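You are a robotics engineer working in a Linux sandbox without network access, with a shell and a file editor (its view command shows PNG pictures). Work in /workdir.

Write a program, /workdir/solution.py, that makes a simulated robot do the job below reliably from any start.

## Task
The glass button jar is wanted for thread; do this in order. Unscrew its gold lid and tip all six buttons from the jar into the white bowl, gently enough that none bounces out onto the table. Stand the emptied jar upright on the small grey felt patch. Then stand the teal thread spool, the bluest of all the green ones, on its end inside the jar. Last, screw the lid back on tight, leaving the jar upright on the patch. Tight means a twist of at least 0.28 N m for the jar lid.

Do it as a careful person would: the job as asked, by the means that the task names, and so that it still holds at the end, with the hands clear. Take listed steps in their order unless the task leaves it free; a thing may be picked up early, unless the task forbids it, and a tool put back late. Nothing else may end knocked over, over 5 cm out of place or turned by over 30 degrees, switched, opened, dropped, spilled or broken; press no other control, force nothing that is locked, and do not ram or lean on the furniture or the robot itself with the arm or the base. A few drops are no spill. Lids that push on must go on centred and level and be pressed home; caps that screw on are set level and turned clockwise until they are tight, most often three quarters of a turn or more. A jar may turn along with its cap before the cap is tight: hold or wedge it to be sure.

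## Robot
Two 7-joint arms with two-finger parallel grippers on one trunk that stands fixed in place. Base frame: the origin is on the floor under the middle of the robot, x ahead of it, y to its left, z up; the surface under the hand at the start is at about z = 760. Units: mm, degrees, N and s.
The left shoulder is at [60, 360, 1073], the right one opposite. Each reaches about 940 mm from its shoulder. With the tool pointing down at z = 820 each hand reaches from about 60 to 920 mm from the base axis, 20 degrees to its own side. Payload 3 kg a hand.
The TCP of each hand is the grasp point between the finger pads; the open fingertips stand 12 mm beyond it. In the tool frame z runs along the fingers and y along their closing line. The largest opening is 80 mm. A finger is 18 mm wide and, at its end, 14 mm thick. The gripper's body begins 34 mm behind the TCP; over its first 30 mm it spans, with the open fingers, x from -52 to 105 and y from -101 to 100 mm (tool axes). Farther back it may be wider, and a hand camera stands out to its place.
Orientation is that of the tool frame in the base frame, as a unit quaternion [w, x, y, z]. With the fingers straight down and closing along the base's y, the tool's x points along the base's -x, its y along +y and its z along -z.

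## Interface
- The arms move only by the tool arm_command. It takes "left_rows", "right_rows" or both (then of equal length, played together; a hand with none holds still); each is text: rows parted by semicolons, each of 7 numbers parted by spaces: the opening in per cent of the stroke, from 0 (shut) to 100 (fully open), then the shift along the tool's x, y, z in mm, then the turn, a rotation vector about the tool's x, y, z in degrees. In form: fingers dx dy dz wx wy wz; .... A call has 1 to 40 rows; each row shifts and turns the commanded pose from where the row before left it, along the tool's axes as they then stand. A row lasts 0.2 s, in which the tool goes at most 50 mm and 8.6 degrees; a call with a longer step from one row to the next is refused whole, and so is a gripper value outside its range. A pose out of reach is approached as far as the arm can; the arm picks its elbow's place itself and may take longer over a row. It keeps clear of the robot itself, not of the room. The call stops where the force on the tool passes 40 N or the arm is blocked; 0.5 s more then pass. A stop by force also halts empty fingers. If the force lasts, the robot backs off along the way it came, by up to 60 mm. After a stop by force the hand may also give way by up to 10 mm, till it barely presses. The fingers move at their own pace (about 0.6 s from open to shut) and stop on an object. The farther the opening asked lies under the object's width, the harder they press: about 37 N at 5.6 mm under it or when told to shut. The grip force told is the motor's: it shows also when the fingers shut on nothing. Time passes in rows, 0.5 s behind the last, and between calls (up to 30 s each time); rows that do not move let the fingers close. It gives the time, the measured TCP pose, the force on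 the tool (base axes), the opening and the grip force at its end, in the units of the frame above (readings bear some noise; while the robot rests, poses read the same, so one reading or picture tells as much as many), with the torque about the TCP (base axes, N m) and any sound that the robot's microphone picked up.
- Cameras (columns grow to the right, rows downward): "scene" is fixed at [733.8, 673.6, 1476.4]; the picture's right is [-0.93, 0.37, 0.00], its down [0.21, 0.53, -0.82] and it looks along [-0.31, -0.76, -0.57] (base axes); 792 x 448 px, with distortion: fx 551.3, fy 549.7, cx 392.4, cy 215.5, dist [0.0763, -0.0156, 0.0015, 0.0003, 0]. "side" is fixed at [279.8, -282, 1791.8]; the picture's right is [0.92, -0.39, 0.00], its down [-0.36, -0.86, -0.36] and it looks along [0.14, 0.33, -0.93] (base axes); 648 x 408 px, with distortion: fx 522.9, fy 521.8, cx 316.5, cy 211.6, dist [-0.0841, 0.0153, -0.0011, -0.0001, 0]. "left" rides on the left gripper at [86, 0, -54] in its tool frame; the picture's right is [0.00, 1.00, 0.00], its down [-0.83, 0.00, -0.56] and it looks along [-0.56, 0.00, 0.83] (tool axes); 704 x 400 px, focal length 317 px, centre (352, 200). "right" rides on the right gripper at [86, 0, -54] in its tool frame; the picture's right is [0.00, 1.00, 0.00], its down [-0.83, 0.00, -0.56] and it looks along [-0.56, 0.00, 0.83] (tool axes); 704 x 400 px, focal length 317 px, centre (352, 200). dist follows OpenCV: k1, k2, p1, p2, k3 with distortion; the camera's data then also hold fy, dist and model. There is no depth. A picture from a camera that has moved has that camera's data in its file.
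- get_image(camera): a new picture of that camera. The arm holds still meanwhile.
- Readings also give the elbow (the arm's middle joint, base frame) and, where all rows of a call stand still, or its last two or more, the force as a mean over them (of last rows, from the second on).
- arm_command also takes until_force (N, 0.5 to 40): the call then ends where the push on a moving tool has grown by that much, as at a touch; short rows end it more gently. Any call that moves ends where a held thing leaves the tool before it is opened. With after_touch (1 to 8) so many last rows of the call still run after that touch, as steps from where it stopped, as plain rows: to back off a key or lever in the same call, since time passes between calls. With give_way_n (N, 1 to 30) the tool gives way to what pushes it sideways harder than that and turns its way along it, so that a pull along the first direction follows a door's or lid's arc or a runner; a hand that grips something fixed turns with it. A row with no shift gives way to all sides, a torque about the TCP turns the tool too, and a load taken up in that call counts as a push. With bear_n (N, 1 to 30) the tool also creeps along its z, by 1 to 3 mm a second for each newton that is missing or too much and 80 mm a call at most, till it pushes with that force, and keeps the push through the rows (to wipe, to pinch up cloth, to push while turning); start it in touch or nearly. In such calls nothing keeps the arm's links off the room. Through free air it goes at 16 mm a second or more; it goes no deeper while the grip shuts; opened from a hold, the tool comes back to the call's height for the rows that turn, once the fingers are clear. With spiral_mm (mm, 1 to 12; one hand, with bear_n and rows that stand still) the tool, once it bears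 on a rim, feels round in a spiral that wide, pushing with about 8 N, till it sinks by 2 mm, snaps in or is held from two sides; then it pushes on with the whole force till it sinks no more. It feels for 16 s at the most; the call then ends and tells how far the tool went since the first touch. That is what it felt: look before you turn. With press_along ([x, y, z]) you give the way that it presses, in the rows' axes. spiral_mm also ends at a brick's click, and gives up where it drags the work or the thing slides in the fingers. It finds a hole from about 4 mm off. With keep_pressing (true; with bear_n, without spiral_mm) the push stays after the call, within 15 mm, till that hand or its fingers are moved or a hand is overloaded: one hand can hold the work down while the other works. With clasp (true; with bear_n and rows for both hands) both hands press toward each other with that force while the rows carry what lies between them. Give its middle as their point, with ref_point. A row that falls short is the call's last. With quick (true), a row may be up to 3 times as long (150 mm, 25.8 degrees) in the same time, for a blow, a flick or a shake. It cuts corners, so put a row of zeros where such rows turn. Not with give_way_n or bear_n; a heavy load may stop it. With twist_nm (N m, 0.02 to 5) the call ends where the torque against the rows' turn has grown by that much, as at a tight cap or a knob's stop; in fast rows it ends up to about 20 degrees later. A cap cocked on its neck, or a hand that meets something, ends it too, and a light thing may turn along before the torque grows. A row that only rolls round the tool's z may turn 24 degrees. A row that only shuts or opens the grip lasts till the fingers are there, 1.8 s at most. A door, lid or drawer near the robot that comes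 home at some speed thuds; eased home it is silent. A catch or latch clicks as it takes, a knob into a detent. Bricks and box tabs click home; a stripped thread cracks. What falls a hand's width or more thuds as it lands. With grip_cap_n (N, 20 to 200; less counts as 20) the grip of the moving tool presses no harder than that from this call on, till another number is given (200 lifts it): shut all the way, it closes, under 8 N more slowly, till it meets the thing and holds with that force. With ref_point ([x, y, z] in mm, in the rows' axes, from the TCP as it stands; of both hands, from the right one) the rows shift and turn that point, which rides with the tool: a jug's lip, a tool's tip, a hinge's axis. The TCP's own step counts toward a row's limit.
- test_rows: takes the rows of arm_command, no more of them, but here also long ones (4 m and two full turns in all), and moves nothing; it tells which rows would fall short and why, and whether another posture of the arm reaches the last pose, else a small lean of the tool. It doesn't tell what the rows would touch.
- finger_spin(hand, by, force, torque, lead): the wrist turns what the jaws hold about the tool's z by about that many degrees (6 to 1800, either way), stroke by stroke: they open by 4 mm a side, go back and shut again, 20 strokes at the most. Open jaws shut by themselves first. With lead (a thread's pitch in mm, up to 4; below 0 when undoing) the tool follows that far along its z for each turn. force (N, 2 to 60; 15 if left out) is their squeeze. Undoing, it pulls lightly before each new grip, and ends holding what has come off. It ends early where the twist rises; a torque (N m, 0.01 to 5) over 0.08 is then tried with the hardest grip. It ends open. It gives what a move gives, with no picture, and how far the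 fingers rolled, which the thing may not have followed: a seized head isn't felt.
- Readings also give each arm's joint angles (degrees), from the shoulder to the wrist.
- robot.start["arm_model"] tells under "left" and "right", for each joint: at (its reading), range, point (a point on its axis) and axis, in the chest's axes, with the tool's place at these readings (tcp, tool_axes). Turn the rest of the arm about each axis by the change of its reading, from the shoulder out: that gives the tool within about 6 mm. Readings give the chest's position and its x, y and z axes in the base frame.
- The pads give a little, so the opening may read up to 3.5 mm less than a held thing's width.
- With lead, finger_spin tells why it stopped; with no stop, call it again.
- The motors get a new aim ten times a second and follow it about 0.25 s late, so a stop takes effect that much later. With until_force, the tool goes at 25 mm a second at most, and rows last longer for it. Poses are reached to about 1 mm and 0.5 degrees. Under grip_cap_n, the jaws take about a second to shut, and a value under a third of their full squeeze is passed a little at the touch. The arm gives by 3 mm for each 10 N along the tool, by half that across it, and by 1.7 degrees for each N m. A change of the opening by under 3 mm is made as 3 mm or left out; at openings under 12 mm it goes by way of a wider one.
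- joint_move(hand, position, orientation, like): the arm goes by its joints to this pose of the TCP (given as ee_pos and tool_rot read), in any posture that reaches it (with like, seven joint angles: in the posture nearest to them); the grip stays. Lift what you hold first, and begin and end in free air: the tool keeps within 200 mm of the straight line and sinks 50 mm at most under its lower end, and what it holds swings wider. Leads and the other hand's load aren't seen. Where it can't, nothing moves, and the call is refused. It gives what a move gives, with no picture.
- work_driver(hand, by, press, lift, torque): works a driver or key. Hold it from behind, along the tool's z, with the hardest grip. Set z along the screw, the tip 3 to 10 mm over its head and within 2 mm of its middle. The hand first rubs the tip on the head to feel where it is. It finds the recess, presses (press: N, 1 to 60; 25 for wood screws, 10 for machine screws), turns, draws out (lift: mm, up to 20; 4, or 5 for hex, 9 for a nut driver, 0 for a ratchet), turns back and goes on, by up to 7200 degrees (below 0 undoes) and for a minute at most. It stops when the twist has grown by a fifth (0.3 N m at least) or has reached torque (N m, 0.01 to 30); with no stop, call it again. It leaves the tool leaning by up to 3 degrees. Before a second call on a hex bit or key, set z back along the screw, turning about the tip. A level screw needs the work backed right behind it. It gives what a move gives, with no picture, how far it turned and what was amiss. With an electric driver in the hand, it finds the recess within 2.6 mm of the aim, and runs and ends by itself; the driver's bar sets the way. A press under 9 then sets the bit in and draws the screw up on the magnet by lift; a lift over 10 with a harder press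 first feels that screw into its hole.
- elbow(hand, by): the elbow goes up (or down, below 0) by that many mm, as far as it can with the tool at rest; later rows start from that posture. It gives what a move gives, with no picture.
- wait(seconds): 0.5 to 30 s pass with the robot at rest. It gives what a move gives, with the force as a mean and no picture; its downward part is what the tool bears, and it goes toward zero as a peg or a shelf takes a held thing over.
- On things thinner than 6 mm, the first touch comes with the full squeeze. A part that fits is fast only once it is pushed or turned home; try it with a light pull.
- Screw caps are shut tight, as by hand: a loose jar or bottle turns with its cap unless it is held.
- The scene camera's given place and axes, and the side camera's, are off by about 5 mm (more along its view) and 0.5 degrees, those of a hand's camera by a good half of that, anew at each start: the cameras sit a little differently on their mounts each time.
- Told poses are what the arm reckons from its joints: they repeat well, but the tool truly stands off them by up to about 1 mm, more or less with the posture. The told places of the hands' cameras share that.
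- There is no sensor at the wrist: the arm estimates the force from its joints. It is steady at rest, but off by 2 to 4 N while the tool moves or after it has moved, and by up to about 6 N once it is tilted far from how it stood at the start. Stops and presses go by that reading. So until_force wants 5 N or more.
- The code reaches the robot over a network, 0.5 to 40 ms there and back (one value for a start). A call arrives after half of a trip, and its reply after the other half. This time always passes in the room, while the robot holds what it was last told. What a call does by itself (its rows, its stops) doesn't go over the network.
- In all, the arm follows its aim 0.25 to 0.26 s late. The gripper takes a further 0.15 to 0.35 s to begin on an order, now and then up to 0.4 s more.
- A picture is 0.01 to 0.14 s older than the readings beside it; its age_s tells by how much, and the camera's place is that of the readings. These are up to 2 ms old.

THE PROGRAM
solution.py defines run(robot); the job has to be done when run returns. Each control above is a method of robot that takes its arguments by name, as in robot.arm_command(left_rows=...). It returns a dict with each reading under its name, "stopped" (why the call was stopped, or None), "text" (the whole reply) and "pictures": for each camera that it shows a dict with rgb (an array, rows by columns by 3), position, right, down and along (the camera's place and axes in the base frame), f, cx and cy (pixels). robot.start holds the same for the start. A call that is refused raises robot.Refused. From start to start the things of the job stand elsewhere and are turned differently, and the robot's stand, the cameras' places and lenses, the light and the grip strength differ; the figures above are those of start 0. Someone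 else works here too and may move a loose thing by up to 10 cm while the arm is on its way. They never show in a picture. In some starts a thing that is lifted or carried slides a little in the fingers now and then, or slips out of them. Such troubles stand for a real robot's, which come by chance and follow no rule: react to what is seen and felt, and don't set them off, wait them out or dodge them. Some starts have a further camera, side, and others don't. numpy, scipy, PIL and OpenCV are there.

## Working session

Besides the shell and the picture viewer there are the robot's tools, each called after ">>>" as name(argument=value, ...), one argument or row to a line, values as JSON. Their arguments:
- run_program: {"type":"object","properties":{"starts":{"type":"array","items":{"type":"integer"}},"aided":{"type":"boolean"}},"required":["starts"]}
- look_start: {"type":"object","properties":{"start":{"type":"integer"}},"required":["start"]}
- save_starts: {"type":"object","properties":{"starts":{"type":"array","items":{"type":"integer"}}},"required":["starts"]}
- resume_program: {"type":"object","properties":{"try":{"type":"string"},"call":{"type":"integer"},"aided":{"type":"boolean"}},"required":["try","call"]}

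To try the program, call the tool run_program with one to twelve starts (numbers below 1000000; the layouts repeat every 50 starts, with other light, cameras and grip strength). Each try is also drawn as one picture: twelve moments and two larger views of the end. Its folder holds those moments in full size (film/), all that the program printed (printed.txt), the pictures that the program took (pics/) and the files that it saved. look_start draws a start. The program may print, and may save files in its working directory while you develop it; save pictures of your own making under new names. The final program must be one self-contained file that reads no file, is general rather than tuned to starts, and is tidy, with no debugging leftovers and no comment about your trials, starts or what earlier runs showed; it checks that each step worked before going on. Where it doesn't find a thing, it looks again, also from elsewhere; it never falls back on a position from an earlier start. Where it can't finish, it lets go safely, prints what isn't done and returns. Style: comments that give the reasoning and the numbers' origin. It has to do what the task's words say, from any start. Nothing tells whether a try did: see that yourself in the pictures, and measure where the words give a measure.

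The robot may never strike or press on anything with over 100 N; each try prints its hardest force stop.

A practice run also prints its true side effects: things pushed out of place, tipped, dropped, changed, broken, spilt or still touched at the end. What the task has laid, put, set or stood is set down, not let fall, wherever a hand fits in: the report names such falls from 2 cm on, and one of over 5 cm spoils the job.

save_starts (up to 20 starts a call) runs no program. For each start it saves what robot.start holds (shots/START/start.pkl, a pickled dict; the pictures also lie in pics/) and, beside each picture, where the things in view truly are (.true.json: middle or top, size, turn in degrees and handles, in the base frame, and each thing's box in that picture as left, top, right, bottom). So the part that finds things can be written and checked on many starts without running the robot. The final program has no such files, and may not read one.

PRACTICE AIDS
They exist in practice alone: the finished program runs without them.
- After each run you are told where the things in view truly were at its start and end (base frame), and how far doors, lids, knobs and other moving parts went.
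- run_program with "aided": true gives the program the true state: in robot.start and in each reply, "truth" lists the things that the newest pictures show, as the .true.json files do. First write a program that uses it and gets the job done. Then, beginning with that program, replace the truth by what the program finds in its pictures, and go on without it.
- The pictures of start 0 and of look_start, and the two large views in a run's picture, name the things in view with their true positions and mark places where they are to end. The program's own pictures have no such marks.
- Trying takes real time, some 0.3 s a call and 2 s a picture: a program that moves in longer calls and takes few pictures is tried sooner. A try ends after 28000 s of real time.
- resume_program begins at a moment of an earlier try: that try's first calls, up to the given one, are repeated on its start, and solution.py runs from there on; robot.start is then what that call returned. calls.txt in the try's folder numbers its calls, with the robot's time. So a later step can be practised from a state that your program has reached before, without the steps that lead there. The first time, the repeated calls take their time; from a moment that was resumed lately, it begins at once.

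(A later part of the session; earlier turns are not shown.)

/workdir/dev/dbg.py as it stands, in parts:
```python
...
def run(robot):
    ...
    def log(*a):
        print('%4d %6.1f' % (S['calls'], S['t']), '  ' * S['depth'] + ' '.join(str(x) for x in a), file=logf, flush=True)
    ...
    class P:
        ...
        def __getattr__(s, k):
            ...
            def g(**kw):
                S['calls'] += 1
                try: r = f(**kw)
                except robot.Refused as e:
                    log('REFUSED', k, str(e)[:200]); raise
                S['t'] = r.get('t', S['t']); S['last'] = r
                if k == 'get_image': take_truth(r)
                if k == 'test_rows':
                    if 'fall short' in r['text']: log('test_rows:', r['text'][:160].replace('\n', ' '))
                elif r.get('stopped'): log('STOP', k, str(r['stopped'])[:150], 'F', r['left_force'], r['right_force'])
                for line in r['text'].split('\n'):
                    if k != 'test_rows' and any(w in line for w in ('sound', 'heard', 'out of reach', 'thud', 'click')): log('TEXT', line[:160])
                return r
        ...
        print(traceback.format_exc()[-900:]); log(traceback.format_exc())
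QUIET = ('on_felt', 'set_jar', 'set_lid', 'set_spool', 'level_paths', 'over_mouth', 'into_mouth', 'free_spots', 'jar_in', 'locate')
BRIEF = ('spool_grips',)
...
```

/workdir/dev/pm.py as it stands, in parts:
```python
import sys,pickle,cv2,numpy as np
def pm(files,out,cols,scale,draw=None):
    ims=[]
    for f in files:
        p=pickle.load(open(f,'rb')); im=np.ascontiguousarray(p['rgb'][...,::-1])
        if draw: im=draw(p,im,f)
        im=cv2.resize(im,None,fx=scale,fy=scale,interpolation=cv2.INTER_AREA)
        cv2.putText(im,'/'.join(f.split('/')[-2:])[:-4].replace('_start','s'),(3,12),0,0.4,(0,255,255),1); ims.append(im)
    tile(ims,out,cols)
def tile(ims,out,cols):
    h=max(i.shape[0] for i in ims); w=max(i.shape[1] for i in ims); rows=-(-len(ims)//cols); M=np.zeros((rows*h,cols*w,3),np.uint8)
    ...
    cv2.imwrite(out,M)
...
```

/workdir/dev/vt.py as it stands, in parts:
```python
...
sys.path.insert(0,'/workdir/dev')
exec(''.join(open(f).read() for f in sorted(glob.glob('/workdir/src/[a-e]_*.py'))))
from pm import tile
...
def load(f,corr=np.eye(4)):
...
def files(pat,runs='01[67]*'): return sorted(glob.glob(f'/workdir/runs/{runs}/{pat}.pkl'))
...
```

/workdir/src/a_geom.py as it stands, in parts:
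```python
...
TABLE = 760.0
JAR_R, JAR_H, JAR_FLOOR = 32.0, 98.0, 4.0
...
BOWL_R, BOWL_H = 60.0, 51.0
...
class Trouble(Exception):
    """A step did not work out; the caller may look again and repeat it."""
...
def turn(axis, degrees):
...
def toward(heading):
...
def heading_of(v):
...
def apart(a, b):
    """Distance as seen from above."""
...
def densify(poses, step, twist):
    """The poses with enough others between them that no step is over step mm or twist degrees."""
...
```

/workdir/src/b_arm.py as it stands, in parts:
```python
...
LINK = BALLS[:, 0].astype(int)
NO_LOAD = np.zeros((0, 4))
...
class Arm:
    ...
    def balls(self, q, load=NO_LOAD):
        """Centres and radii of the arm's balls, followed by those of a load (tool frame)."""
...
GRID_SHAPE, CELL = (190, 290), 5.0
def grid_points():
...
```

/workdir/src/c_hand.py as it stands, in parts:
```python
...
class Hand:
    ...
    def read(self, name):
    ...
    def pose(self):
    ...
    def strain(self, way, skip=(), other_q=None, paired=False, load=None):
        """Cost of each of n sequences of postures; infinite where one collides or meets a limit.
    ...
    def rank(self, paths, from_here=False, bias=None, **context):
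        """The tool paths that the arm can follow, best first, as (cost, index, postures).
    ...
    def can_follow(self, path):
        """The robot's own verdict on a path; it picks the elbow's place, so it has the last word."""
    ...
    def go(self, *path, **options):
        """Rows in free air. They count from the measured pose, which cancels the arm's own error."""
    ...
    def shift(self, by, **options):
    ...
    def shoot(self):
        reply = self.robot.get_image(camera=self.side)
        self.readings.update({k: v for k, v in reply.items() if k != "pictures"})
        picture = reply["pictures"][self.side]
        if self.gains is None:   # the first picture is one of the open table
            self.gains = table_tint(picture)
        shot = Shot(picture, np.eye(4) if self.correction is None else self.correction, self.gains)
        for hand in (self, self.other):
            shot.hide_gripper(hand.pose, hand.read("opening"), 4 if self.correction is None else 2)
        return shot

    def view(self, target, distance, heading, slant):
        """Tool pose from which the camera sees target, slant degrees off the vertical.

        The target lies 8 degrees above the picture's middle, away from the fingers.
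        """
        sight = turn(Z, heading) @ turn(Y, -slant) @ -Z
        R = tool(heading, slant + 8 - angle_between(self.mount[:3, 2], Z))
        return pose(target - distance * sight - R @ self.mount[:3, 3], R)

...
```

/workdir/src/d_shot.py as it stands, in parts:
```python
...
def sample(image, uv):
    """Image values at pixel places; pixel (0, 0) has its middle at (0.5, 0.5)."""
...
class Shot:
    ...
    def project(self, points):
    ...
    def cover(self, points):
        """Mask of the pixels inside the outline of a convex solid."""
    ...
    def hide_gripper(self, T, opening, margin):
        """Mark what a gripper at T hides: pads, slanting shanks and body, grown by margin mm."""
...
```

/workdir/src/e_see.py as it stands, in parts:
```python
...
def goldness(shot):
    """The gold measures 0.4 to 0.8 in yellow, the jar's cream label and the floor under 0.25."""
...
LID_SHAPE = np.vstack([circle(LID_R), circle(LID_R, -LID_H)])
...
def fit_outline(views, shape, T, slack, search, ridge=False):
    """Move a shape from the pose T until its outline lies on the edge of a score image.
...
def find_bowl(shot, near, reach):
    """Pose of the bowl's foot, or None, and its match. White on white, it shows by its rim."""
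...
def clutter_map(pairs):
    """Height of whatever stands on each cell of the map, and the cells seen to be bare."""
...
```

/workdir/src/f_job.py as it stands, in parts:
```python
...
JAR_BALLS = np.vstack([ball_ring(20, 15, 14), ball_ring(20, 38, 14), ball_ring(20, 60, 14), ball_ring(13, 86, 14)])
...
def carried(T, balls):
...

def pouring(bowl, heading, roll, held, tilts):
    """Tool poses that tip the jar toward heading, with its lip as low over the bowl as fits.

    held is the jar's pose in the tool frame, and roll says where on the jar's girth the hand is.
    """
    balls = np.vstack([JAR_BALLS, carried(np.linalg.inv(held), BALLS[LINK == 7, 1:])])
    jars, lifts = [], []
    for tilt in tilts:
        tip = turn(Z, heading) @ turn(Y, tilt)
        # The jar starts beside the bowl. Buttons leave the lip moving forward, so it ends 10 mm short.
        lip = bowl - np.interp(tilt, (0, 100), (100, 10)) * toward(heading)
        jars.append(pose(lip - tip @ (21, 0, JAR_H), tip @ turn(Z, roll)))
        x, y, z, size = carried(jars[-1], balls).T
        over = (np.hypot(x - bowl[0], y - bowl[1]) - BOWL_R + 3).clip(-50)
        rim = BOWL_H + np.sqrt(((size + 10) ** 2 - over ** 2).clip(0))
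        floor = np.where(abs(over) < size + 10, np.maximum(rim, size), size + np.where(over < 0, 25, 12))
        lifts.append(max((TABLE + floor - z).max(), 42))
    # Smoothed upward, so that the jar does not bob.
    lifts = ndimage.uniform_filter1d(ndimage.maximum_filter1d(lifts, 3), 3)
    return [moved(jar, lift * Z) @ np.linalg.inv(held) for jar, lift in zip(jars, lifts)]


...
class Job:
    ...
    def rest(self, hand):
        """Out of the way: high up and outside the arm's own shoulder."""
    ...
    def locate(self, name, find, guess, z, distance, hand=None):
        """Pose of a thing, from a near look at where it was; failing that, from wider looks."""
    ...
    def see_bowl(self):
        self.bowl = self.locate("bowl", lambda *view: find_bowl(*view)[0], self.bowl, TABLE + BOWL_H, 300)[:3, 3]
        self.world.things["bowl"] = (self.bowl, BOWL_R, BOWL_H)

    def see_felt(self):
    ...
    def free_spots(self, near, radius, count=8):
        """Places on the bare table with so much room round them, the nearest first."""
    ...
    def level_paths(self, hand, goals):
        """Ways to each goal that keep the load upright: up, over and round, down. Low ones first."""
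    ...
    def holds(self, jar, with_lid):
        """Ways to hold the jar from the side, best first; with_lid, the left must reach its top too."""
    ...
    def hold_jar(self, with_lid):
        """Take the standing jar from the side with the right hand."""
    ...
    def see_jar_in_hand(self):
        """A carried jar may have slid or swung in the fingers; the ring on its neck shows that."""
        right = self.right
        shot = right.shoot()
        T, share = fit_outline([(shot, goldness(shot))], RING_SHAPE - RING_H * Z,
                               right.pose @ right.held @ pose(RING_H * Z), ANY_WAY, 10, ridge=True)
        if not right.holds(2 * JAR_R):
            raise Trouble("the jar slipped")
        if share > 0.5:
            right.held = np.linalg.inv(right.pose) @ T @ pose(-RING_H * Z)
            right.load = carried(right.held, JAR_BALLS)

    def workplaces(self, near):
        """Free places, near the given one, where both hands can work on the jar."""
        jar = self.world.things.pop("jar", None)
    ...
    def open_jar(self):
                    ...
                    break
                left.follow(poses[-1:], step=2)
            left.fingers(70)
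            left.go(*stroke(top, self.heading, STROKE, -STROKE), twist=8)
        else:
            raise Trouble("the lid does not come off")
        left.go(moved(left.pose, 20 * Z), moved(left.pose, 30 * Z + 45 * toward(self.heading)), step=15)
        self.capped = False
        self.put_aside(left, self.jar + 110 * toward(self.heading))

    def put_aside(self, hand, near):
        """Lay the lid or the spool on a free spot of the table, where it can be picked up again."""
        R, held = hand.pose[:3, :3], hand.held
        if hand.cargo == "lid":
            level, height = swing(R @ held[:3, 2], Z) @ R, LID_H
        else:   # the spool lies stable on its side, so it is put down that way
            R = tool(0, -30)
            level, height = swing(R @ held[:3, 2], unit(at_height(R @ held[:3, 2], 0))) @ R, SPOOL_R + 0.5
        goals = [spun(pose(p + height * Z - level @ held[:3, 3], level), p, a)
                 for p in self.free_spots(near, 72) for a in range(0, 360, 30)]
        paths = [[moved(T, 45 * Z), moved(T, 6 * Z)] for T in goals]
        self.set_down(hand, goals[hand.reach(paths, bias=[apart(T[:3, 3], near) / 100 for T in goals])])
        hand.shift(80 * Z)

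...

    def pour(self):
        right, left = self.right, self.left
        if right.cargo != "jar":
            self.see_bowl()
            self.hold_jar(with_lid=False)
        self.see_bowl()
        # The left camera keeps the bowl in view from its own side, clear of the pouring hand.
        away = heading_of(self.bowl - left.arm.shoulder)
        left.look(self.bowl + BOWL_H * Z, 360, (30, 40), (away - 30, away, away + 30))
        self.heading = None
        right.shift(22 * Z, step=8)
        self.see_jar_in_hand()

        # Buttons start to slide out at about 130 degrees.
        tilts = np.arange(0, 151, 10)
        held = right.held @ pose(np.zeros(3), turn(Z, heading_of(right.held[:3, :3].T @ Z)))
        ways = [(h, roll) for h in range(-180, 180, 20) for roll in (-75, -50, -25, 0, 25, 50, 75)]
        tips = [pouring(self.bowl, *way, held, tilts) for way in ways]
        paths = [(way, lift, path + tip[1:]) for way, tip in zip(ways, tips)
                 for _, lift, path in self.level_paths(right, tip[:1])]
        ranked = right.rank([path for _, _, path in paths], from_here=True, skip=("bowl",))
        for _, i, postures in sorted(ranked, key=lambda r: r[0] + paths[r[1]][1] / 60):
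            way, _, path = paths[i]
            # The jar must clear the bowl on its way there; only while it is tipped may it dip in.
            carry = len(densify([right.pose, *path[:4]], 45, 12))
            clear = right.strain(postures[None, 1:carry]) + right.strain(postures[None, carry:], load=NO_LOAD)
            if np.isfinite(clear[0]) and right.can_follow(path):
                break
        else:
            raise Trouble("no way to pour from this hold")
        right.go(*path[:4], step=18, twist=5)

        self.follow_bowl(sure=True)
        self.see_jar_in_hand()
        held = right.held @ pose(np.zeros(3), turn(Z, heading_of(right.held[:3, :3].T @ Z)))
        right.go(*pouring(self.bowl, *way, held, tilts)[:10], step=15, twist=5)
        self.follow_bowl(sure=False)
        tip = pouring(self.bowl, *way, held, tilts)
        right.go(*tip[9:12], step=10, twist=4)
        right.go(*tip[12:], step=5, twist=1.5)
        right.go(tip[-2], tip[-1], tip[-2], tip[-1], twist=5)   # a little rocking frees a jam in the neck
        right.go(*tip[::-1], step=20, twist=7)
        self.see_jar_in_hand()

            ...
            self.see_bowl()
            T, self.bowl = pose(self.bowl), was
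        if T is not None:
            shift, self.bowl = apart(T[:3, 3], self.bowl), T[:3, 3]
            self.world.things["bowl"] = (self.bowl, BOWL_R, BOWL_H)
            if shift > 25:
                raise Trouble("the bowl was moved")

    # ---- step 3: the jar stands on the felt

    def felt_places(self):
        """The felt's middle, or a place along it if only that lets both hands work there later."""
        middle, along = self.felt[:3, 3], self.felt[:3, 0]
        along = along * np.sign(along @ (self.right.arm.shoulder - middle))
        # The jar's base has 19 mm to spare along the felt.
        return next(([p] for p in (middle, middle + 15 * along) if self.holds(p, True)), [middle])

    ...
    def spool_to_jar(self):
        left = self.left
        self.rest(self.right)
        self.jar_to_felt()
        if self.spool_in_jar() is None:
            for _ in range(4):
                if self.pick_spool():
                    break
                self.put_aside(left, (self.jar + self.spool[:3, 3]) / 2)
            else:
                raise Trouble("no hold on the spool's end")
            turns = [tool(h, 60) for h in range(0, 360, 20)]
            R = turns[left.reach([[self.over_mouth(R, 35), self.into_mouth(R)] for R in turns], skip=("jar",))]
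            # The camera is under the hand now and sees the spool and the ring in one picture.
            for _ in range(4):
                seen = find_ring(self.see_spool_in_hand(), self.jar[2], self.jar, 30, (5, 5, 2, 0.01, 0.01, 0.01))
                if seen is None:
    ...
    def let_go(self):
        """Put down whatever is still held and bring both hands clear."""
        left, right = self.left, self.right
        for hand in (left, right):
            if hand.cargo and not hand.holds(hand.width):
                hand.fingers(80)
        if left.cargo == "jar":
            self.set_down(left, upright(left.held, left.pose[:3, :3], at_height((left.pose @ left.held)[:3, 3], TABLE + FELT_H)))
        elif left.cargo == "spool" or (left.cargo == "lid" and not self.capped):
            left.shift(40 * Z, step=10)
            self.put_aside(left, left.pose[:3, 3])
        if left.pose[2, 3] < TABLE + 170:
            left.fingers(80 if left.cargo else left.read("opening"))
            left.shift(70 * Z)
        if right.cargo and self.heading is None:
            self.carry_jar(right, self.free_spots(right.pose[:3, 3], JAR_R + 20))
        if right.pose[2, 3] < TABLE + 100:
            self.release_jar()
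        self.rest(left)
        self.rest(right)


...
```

View /tmp/o.png

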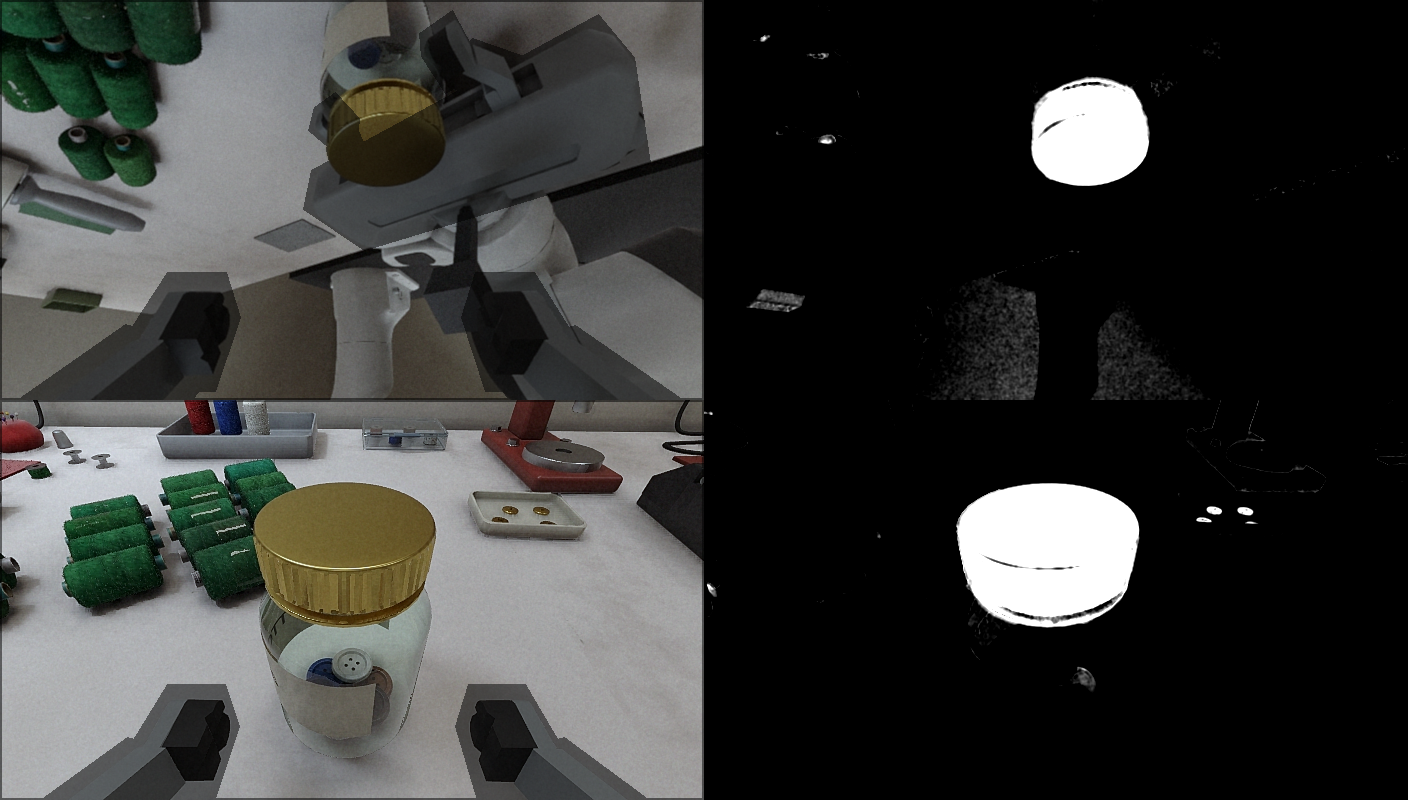

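```bash
cd /workdir && cat > dev/ed.py <<'E'
def sub(f,a,b,n=1):
    f='/workdir/src/'+{'a':'a_geom','b':'b_arm','c':'c_hand','d':'d_shot','e':'e_see','f':'f_job'}.get(f,f)+'.py'
    s=open(f).read(); assert s.count(a)>=1,('missing',f,a[:60]); assert n==0 or s.count(a)==n,(f,a[:60],s.count(a)); open(f,'w').write(s.replace(a,b))
E
cat > lg <<'E'
#!/bin/bash
# ./lg RUN FROMCALL TOCALL [extra grep -v pattern]
awk -v a=${2:-0} -v b=${3:-9999} '$1+0>=a && $1+0<=b' /workdir/runs/$1*/log.txt | grep -v "\.rank\|\.travel\|  rest \|${4:-fit_outline}" | sed 's/  */ /g; s/ -> None//; s/ arr//g; s/\.00//g; s/\[ /[/g; s/ \]/]/g; s/z\[0 0 100\]//g' | cut -c1-150
E
chmod +x lg; python3 - <<'E'
exec(open('dev/ed.py').read())
sub('c','''        for hand in (self, self.other):
            shot.hide_gripper(hand.pose, hand.read("opening"), 4 if self.correction is None else 2)
''','''        shot.hide_gripper(self.pose, self.read("opening"), 4 if self.correction is None else 2)
''')
sub('f','''            shot = right.shoot()
            T, share = fit_outline([(shot, goldness(shot))], LID_SHAPE,''','''            shot = right.shoot()
            shot.hide_gripper(left.pose, left.read("opening"), 2)
            T, share = fit_outline([(shot, goldness(shot))], LID_SHAPE,''')
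E
ls runs/018_start5/*.st; ./mk d runs/018_start5/state_54_open_jar.st open_jar; sed -n 50,58p runs/018_start5/calls.txt | cut -c1-120
```

```text
runs/018_start5/state_0_survey.st
runs/018_start5/state_132_open_jar.st
runs/018_start5/state_171_open_jar.st
runs/018_start5/state_54_open_jar.st
runs/018_start5/state_93_open_jar.st
1894 solution.py
50 57.0 s joint_move
51 58.8 s joint_move
52 58.8 s get_image
53 60.6 s joint_move
54 62.1 s joint_move
55 64.6 s joint_move
56 66.9 s joint_move
57 66.9 s get_image
58 67.8 s joint_move
```

>>> resume_program(
  try="018_start5",
  call=54,
  aided=true,
)

```text
start 5: the program ran to its end; ended at 301 s after 161 calls; force stops 0; side effects: none; picture: runs/019_start5/film.png
truly, at the start (base frame, mm): button jar middle [519.0, -11.0, 809.0], turned 168.0 degrees; damping bowl middle [385.0, -235.0, 786.0], turned 14.0 degrees; button middle [505.0, -8.0, 766.0], turned 168.0 degrees; button middle [523.0, -24.0, 766.0], turned -152.0 degrees; button middle [528.0, -1.0, 766.0], turned -112.0 degrees; button middle [510.0, -21.0, 769.0], turned -72.0 degrees; button middle [533.0, -14.0, 769.0], turned -32.0 degrees; button middle [515.0, 2.0, 769.0], turned 8.0 degrees; felt patch middle [338.0, 270.0, 761.0], turned 176.0 degrees; thread spool middle [758.0, 89.0, 778.0], turned 31.0 degrees; snap press lever middle [762.0, -260.0, 1070.0], turned to -0.0 degrees (shut 0.0, open 32.0); press ram middle [822.0, -260.0, 922.0], slid to -0.0 (shut 0.0, open 39.0); jar lid middle [519.0, -11.0, 854.0], turned 168.0 degrees; sticky tape roll middle [692.0, -333.0, 805.0], turned -8.0 degrees; snap fastener middle [691.0, -193.0, 766.0], turned -90.0 degrees; snap fastener middle [698.0, -151.0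, 766.0], turned -90.0 degrees
truly, at the end (base frame, mm): button jar middle [516.0, -18.0, 809.0], turned 168.0 degrees; damping bowl middle [385.0, -235.0, 786.0], turned 14.0 degrees; button middle [502.0, -15.0, 766.0], turned 168.0 degrees; button middle [521.0, -30.0, 766.0], turned -152.0 degrees; button middle [526.0, -7.0, 766.0], turned -112.0 degrees; button middle [507.0, -28.0, 769.0], turned -71.0 degrees; button middle [530.0, -20.0, 769.0], turned -32.0 degrees; button middle [512.0, -5.0, 769.0], turned 8.0 degrees; felt patch middle [338.0, 270.0, 761.0], turned 176.0 degrees; thread spool middle [758.0, 89.0, 778.0], turned 31.0 degrees; stitch length dial middle [644.0, 601.0, 978.0], turned to -20.0 degrees (shut -60.0, open 60.0); bobbin winder shaft middle [695.0, 590.0, 1039.0], turned to 0.0 degrees (shut 0.0, open 360.0); bobbin winder lever middle [687.0, 642.0, 1043.0], slid to 0.0 (shut 0.0, open 20.0); stitch pattern dial middle [644.0, 601.0, 895.0], turned to -60.0 degrees (shut -60.0, open 60.0); handwheel middle [705.0, 531.0, 975.0], turned to -0.0 degrees (shut 0.0, open 360.0)
truly, parts that move: snap press lever turns from 0 (shut) to 32 (open) degrees: -0 at the start, -0 to -0 on the way, -0 at the end; press ram slides from 0 (shut) to 39 (open) mm: -0 at the start, -0 to -0 on the way, -0 at the end; stitch length dial turns from -60 (shut) to 60 (open) degrees: -20 at the start, -20 to -20 on the way, -20 at the end; handwheel turns from 0 (shut) to 360 (open) degrees: -0 at the start, -0 to -0 on the way, -0 at the end; bobbin winder shaft turns from 0 (shut) to 360 (open) degrees: 0 at the start, 0 to 0 on the way, 0 at the end; stitch pattern dial turns from -60 (shut) to 60 (open) degrees: -60 at the start, -60 to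 -60 on the way, -60 at the end; lint roller drum turns from 0 (shut) to 360 (open) degrees: 0 at the start, 0 to 0 on the way, 0 at the end; bobbin winder lever slides from 0 (shut) to 20 (open) mm: 0 at the start, 0 to 0 on the way, 0 at the end
While tipping the buttons into the bowl: the left arm cannot get there
While tipping the buttons into the bowl: the left arm cannot get there
While tipping the buttons into the bowl: the left arm cannot get there
While tipping the buttons into the bowl: the left arm cannot get there
Not done: tipping the buttons into the bowl, standing the jar on the felt, standing the spool in the jar, screwing the lid on, leaving the jar on the felt
```

```bash
cd /workdir && ./lg 019 75 150
```

```text
 75 84.2 left.fingers 80 opening 80.0 
 75 84.2 lid_hand_down -40
 80 91.8 shot 080_open_jar_left.pkl
 80 91.8 find_lid 861 [517.2 -11.8 760.] 20 [6] -> T[520.2 -13.9 861.7]  
 81 92.9 descend left T[520.9 -14.5 861.8] z[-32 27 -91] 3
 82 95.0 left.feel T[520.9 -14.5 861.8] z[-32 27 -91] -> False T[521.3 -14.3 862.] z[-32 27 -91] 
 82 95.0 take left lid T[520.2 -13.9 861.]  54
 83 96.8 left.fingers 0 opening 52.7 
 85 102.7 left.fingers 70 opening 69.7 
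 86 106.8 take left lid T[520.2 -13.9 861.9]  54
 87 108.4 left.fingers 0 opening 53.0 
 89 114.7 left.fingers 70 opening 70.0 
 90 118.8 take left lid T[520.2 -13.9 862.8]  54
 91 120.6 left.fingers 0 opening 52.6 
 93 126.9 left.fingers 70 opening 69.6 
 94 131.0 take left lid T[520.2 -13.9 863.7]  54
 95 132.7 left.fingers 0 opening 52.8 
 97 137.9 STOP arm_command stopped in row 4 (left hand): the force on the tool changed by as much as was asked; the commanded pose now lies on the row
 97 137.9 left.feel T[520.9 -13.4 879.4] z[-32 -27 -91] -> True T[521. -14.4 864.4] z[-32 -27 -91] 
 99 139.8 left.fingers 70 opening 69.8 
 100 143.9 take left lid T[520.2 -13.9 864.6]  54
 101 145.5 left.fingers 0 opening 53.1 
 103 151.9 left.feel T[520.9 -13.4 880.3] z[-32 -27 -91] -> False T[522.3 -12.1 878.8] z[-32 -27 -91] 
 104 153.6 put_aside left [627.2 -11.8 760.]
 105 155.8 set_down left T[606.3 -114.8 775.7] z[-42 -8 -91]
 107 159.9 STOP arm_command stopped in row 12 (left hand): the force on the tool changed by as much as was asked; the commanded pose now lies on the r
 107 159.9 left.feel T[606.3 -114.8 760.7] z[-42 -8 -91] -> True T[607.3 -114.9 775.9] z[-41 -8 -91] 
 108 161.0 left.fingers 79 opening 79.1 
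 109 162.9 pour 
 109 162.9 see_bowl 
 110 162.9 REFUSED joint_move it found no way there; nothing moved
 110 162.9 !! travel the left arm refused a move: it found no way there; nothing moved
 111 162.9 REFUSED joint_move it found no way there; nothing moved
 111 162.9 !! travel the left arm refused a move: it found no way there; nothing moved
 115 168.5 REFUSED joint_move it found no way there; nothing moved
 115 168.5 !! travel the left arm refused a move: it found no way there; nothing moved
 116 168.5 REFUSED joint_move it found no way there; nothing moved
 117 168.5 REFUSED joint_move it found no way there; nothing moved
 117 168.5 !! travel the left arm refused a move: it found no way there; nothing moved
 119 170.4 shot 119_see_bowl_left.pkl
 119 170.4 find_bowl [383.9 -236.3 811.] 300 -> (T[384.4 -237.3 760.] ,0.52) 
 120 170.4 REFUSED joint_move it found no way there; nothing moved
 120 170.4 !! travel the left arm refused a move: it found no way there; nothing moved
 122 172.0 shot 122_see_bowl_left.pkl
 122 172.0 find_bowl [384.4 -237.3 811.] 110 -> (T[387.4 -234.3 760.] ,0.52) 
 122 172.0 <see_bowl [387.4 -234.3 760.] err [2.4 0.7] 
 122 172.0 !! pour the left arm cannot get there
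 122 172.0 let_go 
 122 172.0 release_jar 
 123 173.2 right.fingers 80 opening 79.5 
 129 185.4 pour 
 129 185.4 see_bowl 
 132 189.8 shot 132_see_bowl_left.pkl
 132 189.8 find_bowl [387.4 -234.3 811.] 110 -> (T[382.9 -235.8 760.] ,0.44) 
 132 189.8 <see_bowl [382.9 -235.8 760.] err [-2.1 -0.8] 
 132 189.8 hold_jar 
 132 189.8 see_jar 
 134 191.3 shot 134_see_jar_left.pkl
 134 191.3 find_lid 861 [517.2 -11.8 861.] 110 [6] 
 134 191.3 find_ring 760 [517.2 -11.8 861.] 110 [6] -> T[517.9 -18. 761.2]  
 134 191.3 <see_jar [517.9 -18. 760.] err [-0.1 -2.] 
 134 191.3 holds [517.9 -18. 760.] False
 134 191.3 <holds -> [13] 
 137 197.5 right.fingers 80 opening 79.5 
 141 201.8 shot 141_hold_jar_right.pkl
 141 201.8 find_lid 861 [517.9 -18. 760.] 60 [6] 
 141 201.8 find_ring 760 [517.9 -18. 760.] 60 [6] -> T[516.5 -17.3 761.2]  
 143 203.2 shot 143_hold_jar_right.pkl
 143 203.2 find_lid 861 [516.5 -17.3 760.] 60 [6] 
 143 203.2 find_ring 760 [516.5 -17.3 760.] 60 [6] -> T[517.9 -16.9 760.8]  
 145 204.4 shot 145_hold_jar_right.pkl
 145 204.4 find_lid 861 [517.9 -16.9 760.] 60 [6] 
 145 204.4 find_ring 760 [517.9 -16.9 760.] 60 [6] -> T[515.8 -16.3 762.1]  
 145 204.4 descend right T[510.6 -13.3 813.] z[86 -50 -14]
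 146 207.0 right.feel T[510.6 -13.3 813.] z[86 -50 -14] -> False T[511.4 -12.7 813.5] z[86 -50 -14] 
 147 207.7 take right jar T[515.8 -16.3 760.]  64
 148 209.5 right.fingers 0 opening 61.8 
 148 209.5 see_bowl 
```

```bash
cd /workdir && python3 - <<'E'
exec(open('dev/ed.py').read())
s=open('src/f_job.py').read()
a=s.index('    def pour(self):'); b=s.index('    # ---- step 3')
s=s[:a]+'''    def pour(self):
        right = self.right
        if right.cargo != "jar":
            self.see_bowl()
            self.hold_jar(with_lid=False)
        self.rest(self.left)
        self.heading = None
        right.shift(22 * Z, step=8)
        self.see_jar_in_hand()
        for _ in range(4):
            way, carry = self.plan_pour()
            right.go(*carry, step=18, twist=5)
            was = self.bowl
            self.see_bowl_beside_jar()
            if apart(self.bowl, was) < 20:
                break
        else:
            raise Trouble("the bowl does not stay in its place")
        tip = pouring(self.bowl, *way, right.held)
        right.go(*tip[:7], step=15, twist=5)
        right.shoot()
        right.go(*tip[7:11], step=15, twist=5)
        right.shoot()
        right.go(*tip[11:12], step=10, twist=4)
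        right.go(*tip[12:], step=5, twist=1.5)
        right.go(tip[-2], tip[-1], tip[-2], tip[-1], twist=5)   # a little rocking frees a jam in the neck
        right.shoot()
        right.go(*tip[::-1], step=20, twist=7)
        self.see_jar_in_hand()

    def plan_pour(self):
        """The handiest direction and roll for tipping, and the way to where the tipping begins."""
        right = self.right
        ways = [(h, roll) for h in range(-180, 180, 20) for roll in (-75, -50, -25, 0, 25, 50, 75)]
        tips = [pouring(self.bowl, *way, right.held) for way in ways]
        paths = [(way, lift, path + tip[1:]) for way, tip in zip(ways, tips)
                 for _, lift, path in self.level_paths(right, tip[:1])]
        ranked = right.rank([path for _, _, path in paths], from_here=True, skip=("bowl",))
        for _, i, postures in sorted(ranked, key=lambda r: r[0] + paths[r[1]][1] / 60):
            way, _, path = paths[i]
            # The jar must clear the bowl on its way there; only while it is tipped may it dip in.
            carry = len(densify([right.pose, *path[:4]], 45, 12))
            clear = right.strain(postures[None, 1:carry]) + right.strain(postures[None, carry:], load=NO_LOAD)
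            if np.isfinite(clear[0]) and right.can_follow(path):
                return way, path[:4]
        raise Trouble("no way to pour from this hold")

    def see_bowl_beside_jar(self):
        """The holder's camera looks past the jar at the bowl; if it isn't there, the left searches."""
        shot = self.see_jar_in_hand()
        self.right.hide_load(shot)
        T, _ = find_bowl(shot, self.bowl, 110)
        if T is None:
            self.see_bowl()
            self.rest(self.left)
        else:
            self.set_bowl(T[:3, 3])

'''+s[b:]
open('src/f_job.py','w').write(s)
sub('f','''        self.bowl = self.locate("bowl", lambda *view: find_bowl(*view)[0], self.bowl, TABLE + BOWL_H, 300)[:3, 3]
        self.world.things["bowl"] = (self.bowl, BOWL_R, BOWL_H)
''','''        self.set_bowl(self.locate("bowl", lambda *view: find_bowl(*view)[0], self.bowl, TABLE + BOWL_H, 300)[:3, 3])

    def set_bowl(self, p):
        self.bowl = p
        self.world.things["bowl"] = (p, BOWL_R, BOWL_H)
''')
sub('f','''            right.load = carried(right.held, JAR_BALLS)

''','''            right.load = carried(right.held, JAR_BALLS)
        return shot

''')
sub('f','''def pouring(bowl, heading, roll, held, tilts):
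    """Tool poses that tip the jar toward heading, with its lip as low over the bowl as fits.

    held is the jar's pose in the tool frame, and roll says where on the jar's girth the hand is.
    """
''','''def pouring(bowl, heading, roll, held):
    """Tool poses, 10 degrees apart, that tip the jar toward heading with its lip low over the bowl.

    held is the jar's pose in the tool frame, and roll is how far the fingers point off the heading.
    Buttons slide out at about 130 degrees, so the poses go on to 150.
    """
    held = held @ pose(np.zeros(3), turn(Z, heading_of(held[2, :3])))
''')
sub('f','''    for tilt in tilts:
''','''    for tilt in range(0, 151, 10):
''')
sub('f','''        lifts.append(max((TABLE + floor - z).max(), 42))
''','''        # Upright, it is carried just higher than the rim: from there its camera sees the whole bowl.
        lifts.append(max((TABLE + floor - z).max(), np.interp(tilt, (0, 100), (JAR_H + BOWL_H + 10, 42))))
''')
sub('c','''    def view(self, target''','''    def hide_load(self, shot):
        if self.cargo:
            corners = np.vstack([self.load[:, :3] + self.load[:, 3:] * d for d in (X, Y, Z, -X, -Y, -Z)])
            shot.shown[shot.cover(corners @ self.pose[:3, :3].T + self.pose[:3, 3])] = 0

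    def view(self, target''')
sub('f','''        self.put_aside(left, self.jar + 110 * toward(self.heading))

    def put_aside(self, hand, near):
        """Lay the lid or the spool on a free spot of the table, where it can be picked up again."""
''','''        self.put_aside(left, self.lid_spots())

    def lid_spots(self):
        """Free places where the left hand can still get at the lid while the jar is held on the felt."""
        felt = self.felt[:3, 3]
        spots = self.free_spots((felt + self.left.pose[:3, 3]) / 2, 72, 16)
        for _, heading, postures in self.holds(felt, True)[:1]:
            corridor = np.linspace(felt, felt - 260 * toward(heading), 10)
            return [p for p in spots if apart(corridor, p).min() > 160][:6] or spots
        return spots

    def put_aside(self, hand, spots):
        """Lay the lid or the spool on one of these spots, the first ones by preference."""
''')
sub('f','''                 for p in self.free_spots(near, 72) for a in range(0, 360, 30)]
''','''                 for p in spots for a in range(0, 360, 30)]
''')
sub('f','''bias=[apart(T[:3, 3], near) / 100 for T in goals])])''','''bias=np.arange(len(paths)) // 12 * 0.3)])''')
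sub('f','''self.put_aside(left, (self.jar + self.spool[:3, 3]) / 2)''','''self.put_aside(left, self.free_spots((self.jar + self.spool[:3, 3]) / 2, 72))''')
sub('f','''self.put_aside(left, left.pose[:3, 3])''','''self.put_aside(left, self.free_spots(left.pose[:3, 3], 72))''')
sub('f','for _, heading, postures in self.holds(felt','for _, heading, _ in self.holds(felt')
s=open('dev/dbg.py').read()
s=s.replace('''                S['calls'] += 1
''','''                S['calls'] += 1
                if k == 'joint_move' and S['job'] is not None:
                    h = getattr(S['job'], kw['hand']); qs = np.linspace(h.q, np.radians(kw['like']), 12)
                    a, ra = h.arm.balls(qs); b, rb = h.other.arm.balls(h.other.q)
                    G = np.linalg.norm(a[:, :, None] - b, axis=-1) - ra[:, None] - rb
                    i = np.unravel_index(G.argmin(), G.shape); S['jm'] = 'gap %.0f (start %.0f end %.0f) links %d %d' % (G.min(), G[0].min(), G[-1].min(), LINK[i[1]], LINK[i[2]])
                    jm = (kw['hand'], h.q, np.radians(kw['like']), h.other.q)
                    S.setdefault('jms', []).append([jm, False]); pickle.dump(S['jms'], open('jms.pk', 'wb'))
''').replace('''log('REFUSED', k, str(e)[:200]); raise''','''log('REFUSED', k, str(e)[:200], S.get('jm'))
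                    if k == 'joint_move': S['jms'][-1][1] = True; pickle.dump(S['jms'], open('jms.pk', 'wb'))
                    raise''').replace("'set_spool',","'set_spool', 'set_bowl',")
open('dev/dbg.py','w').write(s)
E
./mk d runs/018_start5/state_54_open_jar.st open_jar
```

```text
1925 solution.py
```

>>> resume_program(
  try="018_start5",
  call=54,
  aided=true,
)

```text
start 5: the program ran to its end; ended at 182 s after 67 calls; force stops 0; side effects: button jar is still touched; picture: runs/020_start5/film.png
truly, at the start (base frame, mm): button jar middle [519.0, -11.0, 809.0], turned 168.0 degrees; damping bowl middle [385.0, -235.0, 786.0], turned 14.0 degrees; button middle [505.0, -8.0, 766.0], turned 168.0 degrees; button middle [523.0, -24.0, 766.0], turned -152.0 degrees; button middle [528.0, -1.0, 766.0], turned -112.0 degrees; button middle [510.0, -21.0, 769.0], turned -72.0 degrees; button middle [533.0, -14.0, 769.0], turned -32.0 degrees; button middle [515.0, 2.0, 769.0], turned 8.0 degrees; felt patch middle [338.0, 270.0, 761.0], turned 176.0 degrees; thread spool middle [758.0, 89.0, 778.0], turned 31.0 degrees; snap press lever middle [762.0, -260.0, 1070.0], turned to -0.0 degrees (shut 0.0, open 32.0); press ram middle [822.0, -260.0, 922.0], slid to -0.0 (shut 0.0, open 39.0); jar lid middle [519.0, -11.0, 854.0], turned 168.0 degrees; sticky tape roll middle [692.0, -333.0, 805.0], turned -8.0 degrees; snap fastener middle [691.0, -193.0, 766.0], turned -90.0 degrees; snap fastener middle [698.0, -151.0, 766.0], turned -90.0 degrees
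truly, at the end (base frame, mm): button jar middle [519.0, -15.0, 832.0], turned 166.0 degrees; damping bowl middle [385.0, -235.0, 786.0], turned 14.0 degrees; button middle [504.0, -12.0, 790.0], turned 166.0 degrees; button middle [521.0, -29.0, 789.0], turned -154.0 degrees; button middle [527.0, -5.0, 789.0], turned -114.0 degrees; button middle [508.0, -26.0, 793.0], turned -74.0 degrees; button middle [531.0, -19.0, 792.0], turned -34.0 degrees; button middle [513.0, -3.0, 793.0], turned 6.0 degrees; felt patch middle [338.0, 270.0, 761.0], turned 176.0 degrees; thread spool middle [758.0, 89.0, 778.0], turned 31.0 degrees; taped bottle green thread spool middle [609.0, 66.0, 777.0], turned 34.0 degrees; leaf green thread spool middle [640.0, 19.0, 777.0], turned 33.0 degrees; jar lid middle [451.0, 124.0, 767.0], turned 147.0 degrees; taped bottle green thread spool middle [636.0, 86.0, 777.0], turned 34.0 degrees; forest green thread spool middle [601.0, 144.0, 775.0], turned 33.0 degrees; taped jade green thread spool middle [664.0, 106.0, 777.0], turned 34.0 degrees
truly, parts that move: snap press lever turns from 0 (shut) to 32 (open) degrees: -0 at the start, -0 to -0 on the way, -0 at the end; press ram slides from 0 (shut) to 39 (open) mm: -0 at the start, -0 to -0 on the way, -0 at the end; stitch length dial turns from -60 (shut) to 60 (open) degrees: -20 at the start, -20 to -20 on the way, -20 at the end; bobbin winder shaft turns from 0 (shut) to 360 (open) degrees: 0 at the start, 0 to 0 on the way, 0 at the end; bobbin winder lever slides from 0 (shut) to 20 (open) mm: 0 at the start, 0 to 0 on the way, 0 at the end; handwheel turns from 0 (shut) to 360 (open) degrees: -0 at the start, -0 to -0 on the way, -0 at the end; lint roller drum turns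 from 0 (shut) to 360 (open) degrees: 0 at the start, 0 to 0 on the way, 0 at the end
    _real_run(robot)
    ~~~~~~~~~^^^^^^^
  File "solution.py", line 1778, in run
    step()
    ~~~~^^
  File "solution.py", line 1920, in g
    if s.on: return f()
                    ~^^
  File "solution.py", line 1860, in g
    try: r = f(*a, **k)
             ~^^^^^^^^^
  File "solution.py", line 1424, in pour
    way, carry = self.plan_pour()
                 ~~~~~~~~~~~~~~^^
  File "solution.py", line 1860, in g
    try: r = f(*a, **k)
             ~^^^^^^^^^
  File "solution.py", line 1450, in plan_pour
    for _, lift, path in self.level_paths(right, tip[:1])]
                         ~~~~~~~~~~~~~~~~^^^^^^^^^^^^^^^^
  File "solution.py", line 1223, in level_paths
    for angle in [spin] + [spin - 360 * np.sign(spin)] * (abs(spin) > 120):
                          ~~~~~~~~~~~~~~~~~~~~~~~~~~~~~^~~~~~~~~~~~~~~~~~~
TypeError: can't multiply sequence by non-int of type 'numpy.bool'
```

```bash
cd /workdir && python3 - <<'E'
exec(open('dev/ed.py').read())
sub('f','for angle in [spin] + [spin - 360 * np.sign(spin)] * (abs(spin) > 120):','for angle in (spin, spin - 360 * np.sign(spin)) if abs(spin) > 120 else (spin,):')
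E
cat > /tmp/v.py <<'E'
exec(open('/workdir/dev/vt.py').read())
fs=files('*survey*','018*'); S=[load(f) for f in fs]
import time; t=time.time()
h,bare=clutter_map([(S[i],S[i+1]) for i in range(0,8,2)]); print(time.time()-t)
d,hands,w,_=pickle.load(open('/workdir/runs/018_start5/state_54_open_jar.st','rb'))
def show(a,m): return cv2.resize(cv2.applyColorMap((a/m*255).clip(0,255).astype(np.uint8),cv2.COLORMAP_TURBO)[::-1,::-1],None,fx=2.4,fy=2.4,interpolation=0)
o=np.zeros(GRID_SHAPE+(3,)); 
for s in S[::-2]:
    uv=s.project(grid_points()); v=sample(s.shown,uv)>.99; o[v]=sample(s.rgb,uv)[v]
tile([show(h,200),cv2.resize(o[::-1,::-1,::-1].astype(np.uint8),None,fx=2.4,fy=2.4),show(w['bare'],150),show(w['field'][...,3],150)],'/tmp/o.png',2)
E
python3 /tmp/v.py
```

```text
0.8609237670898438
```

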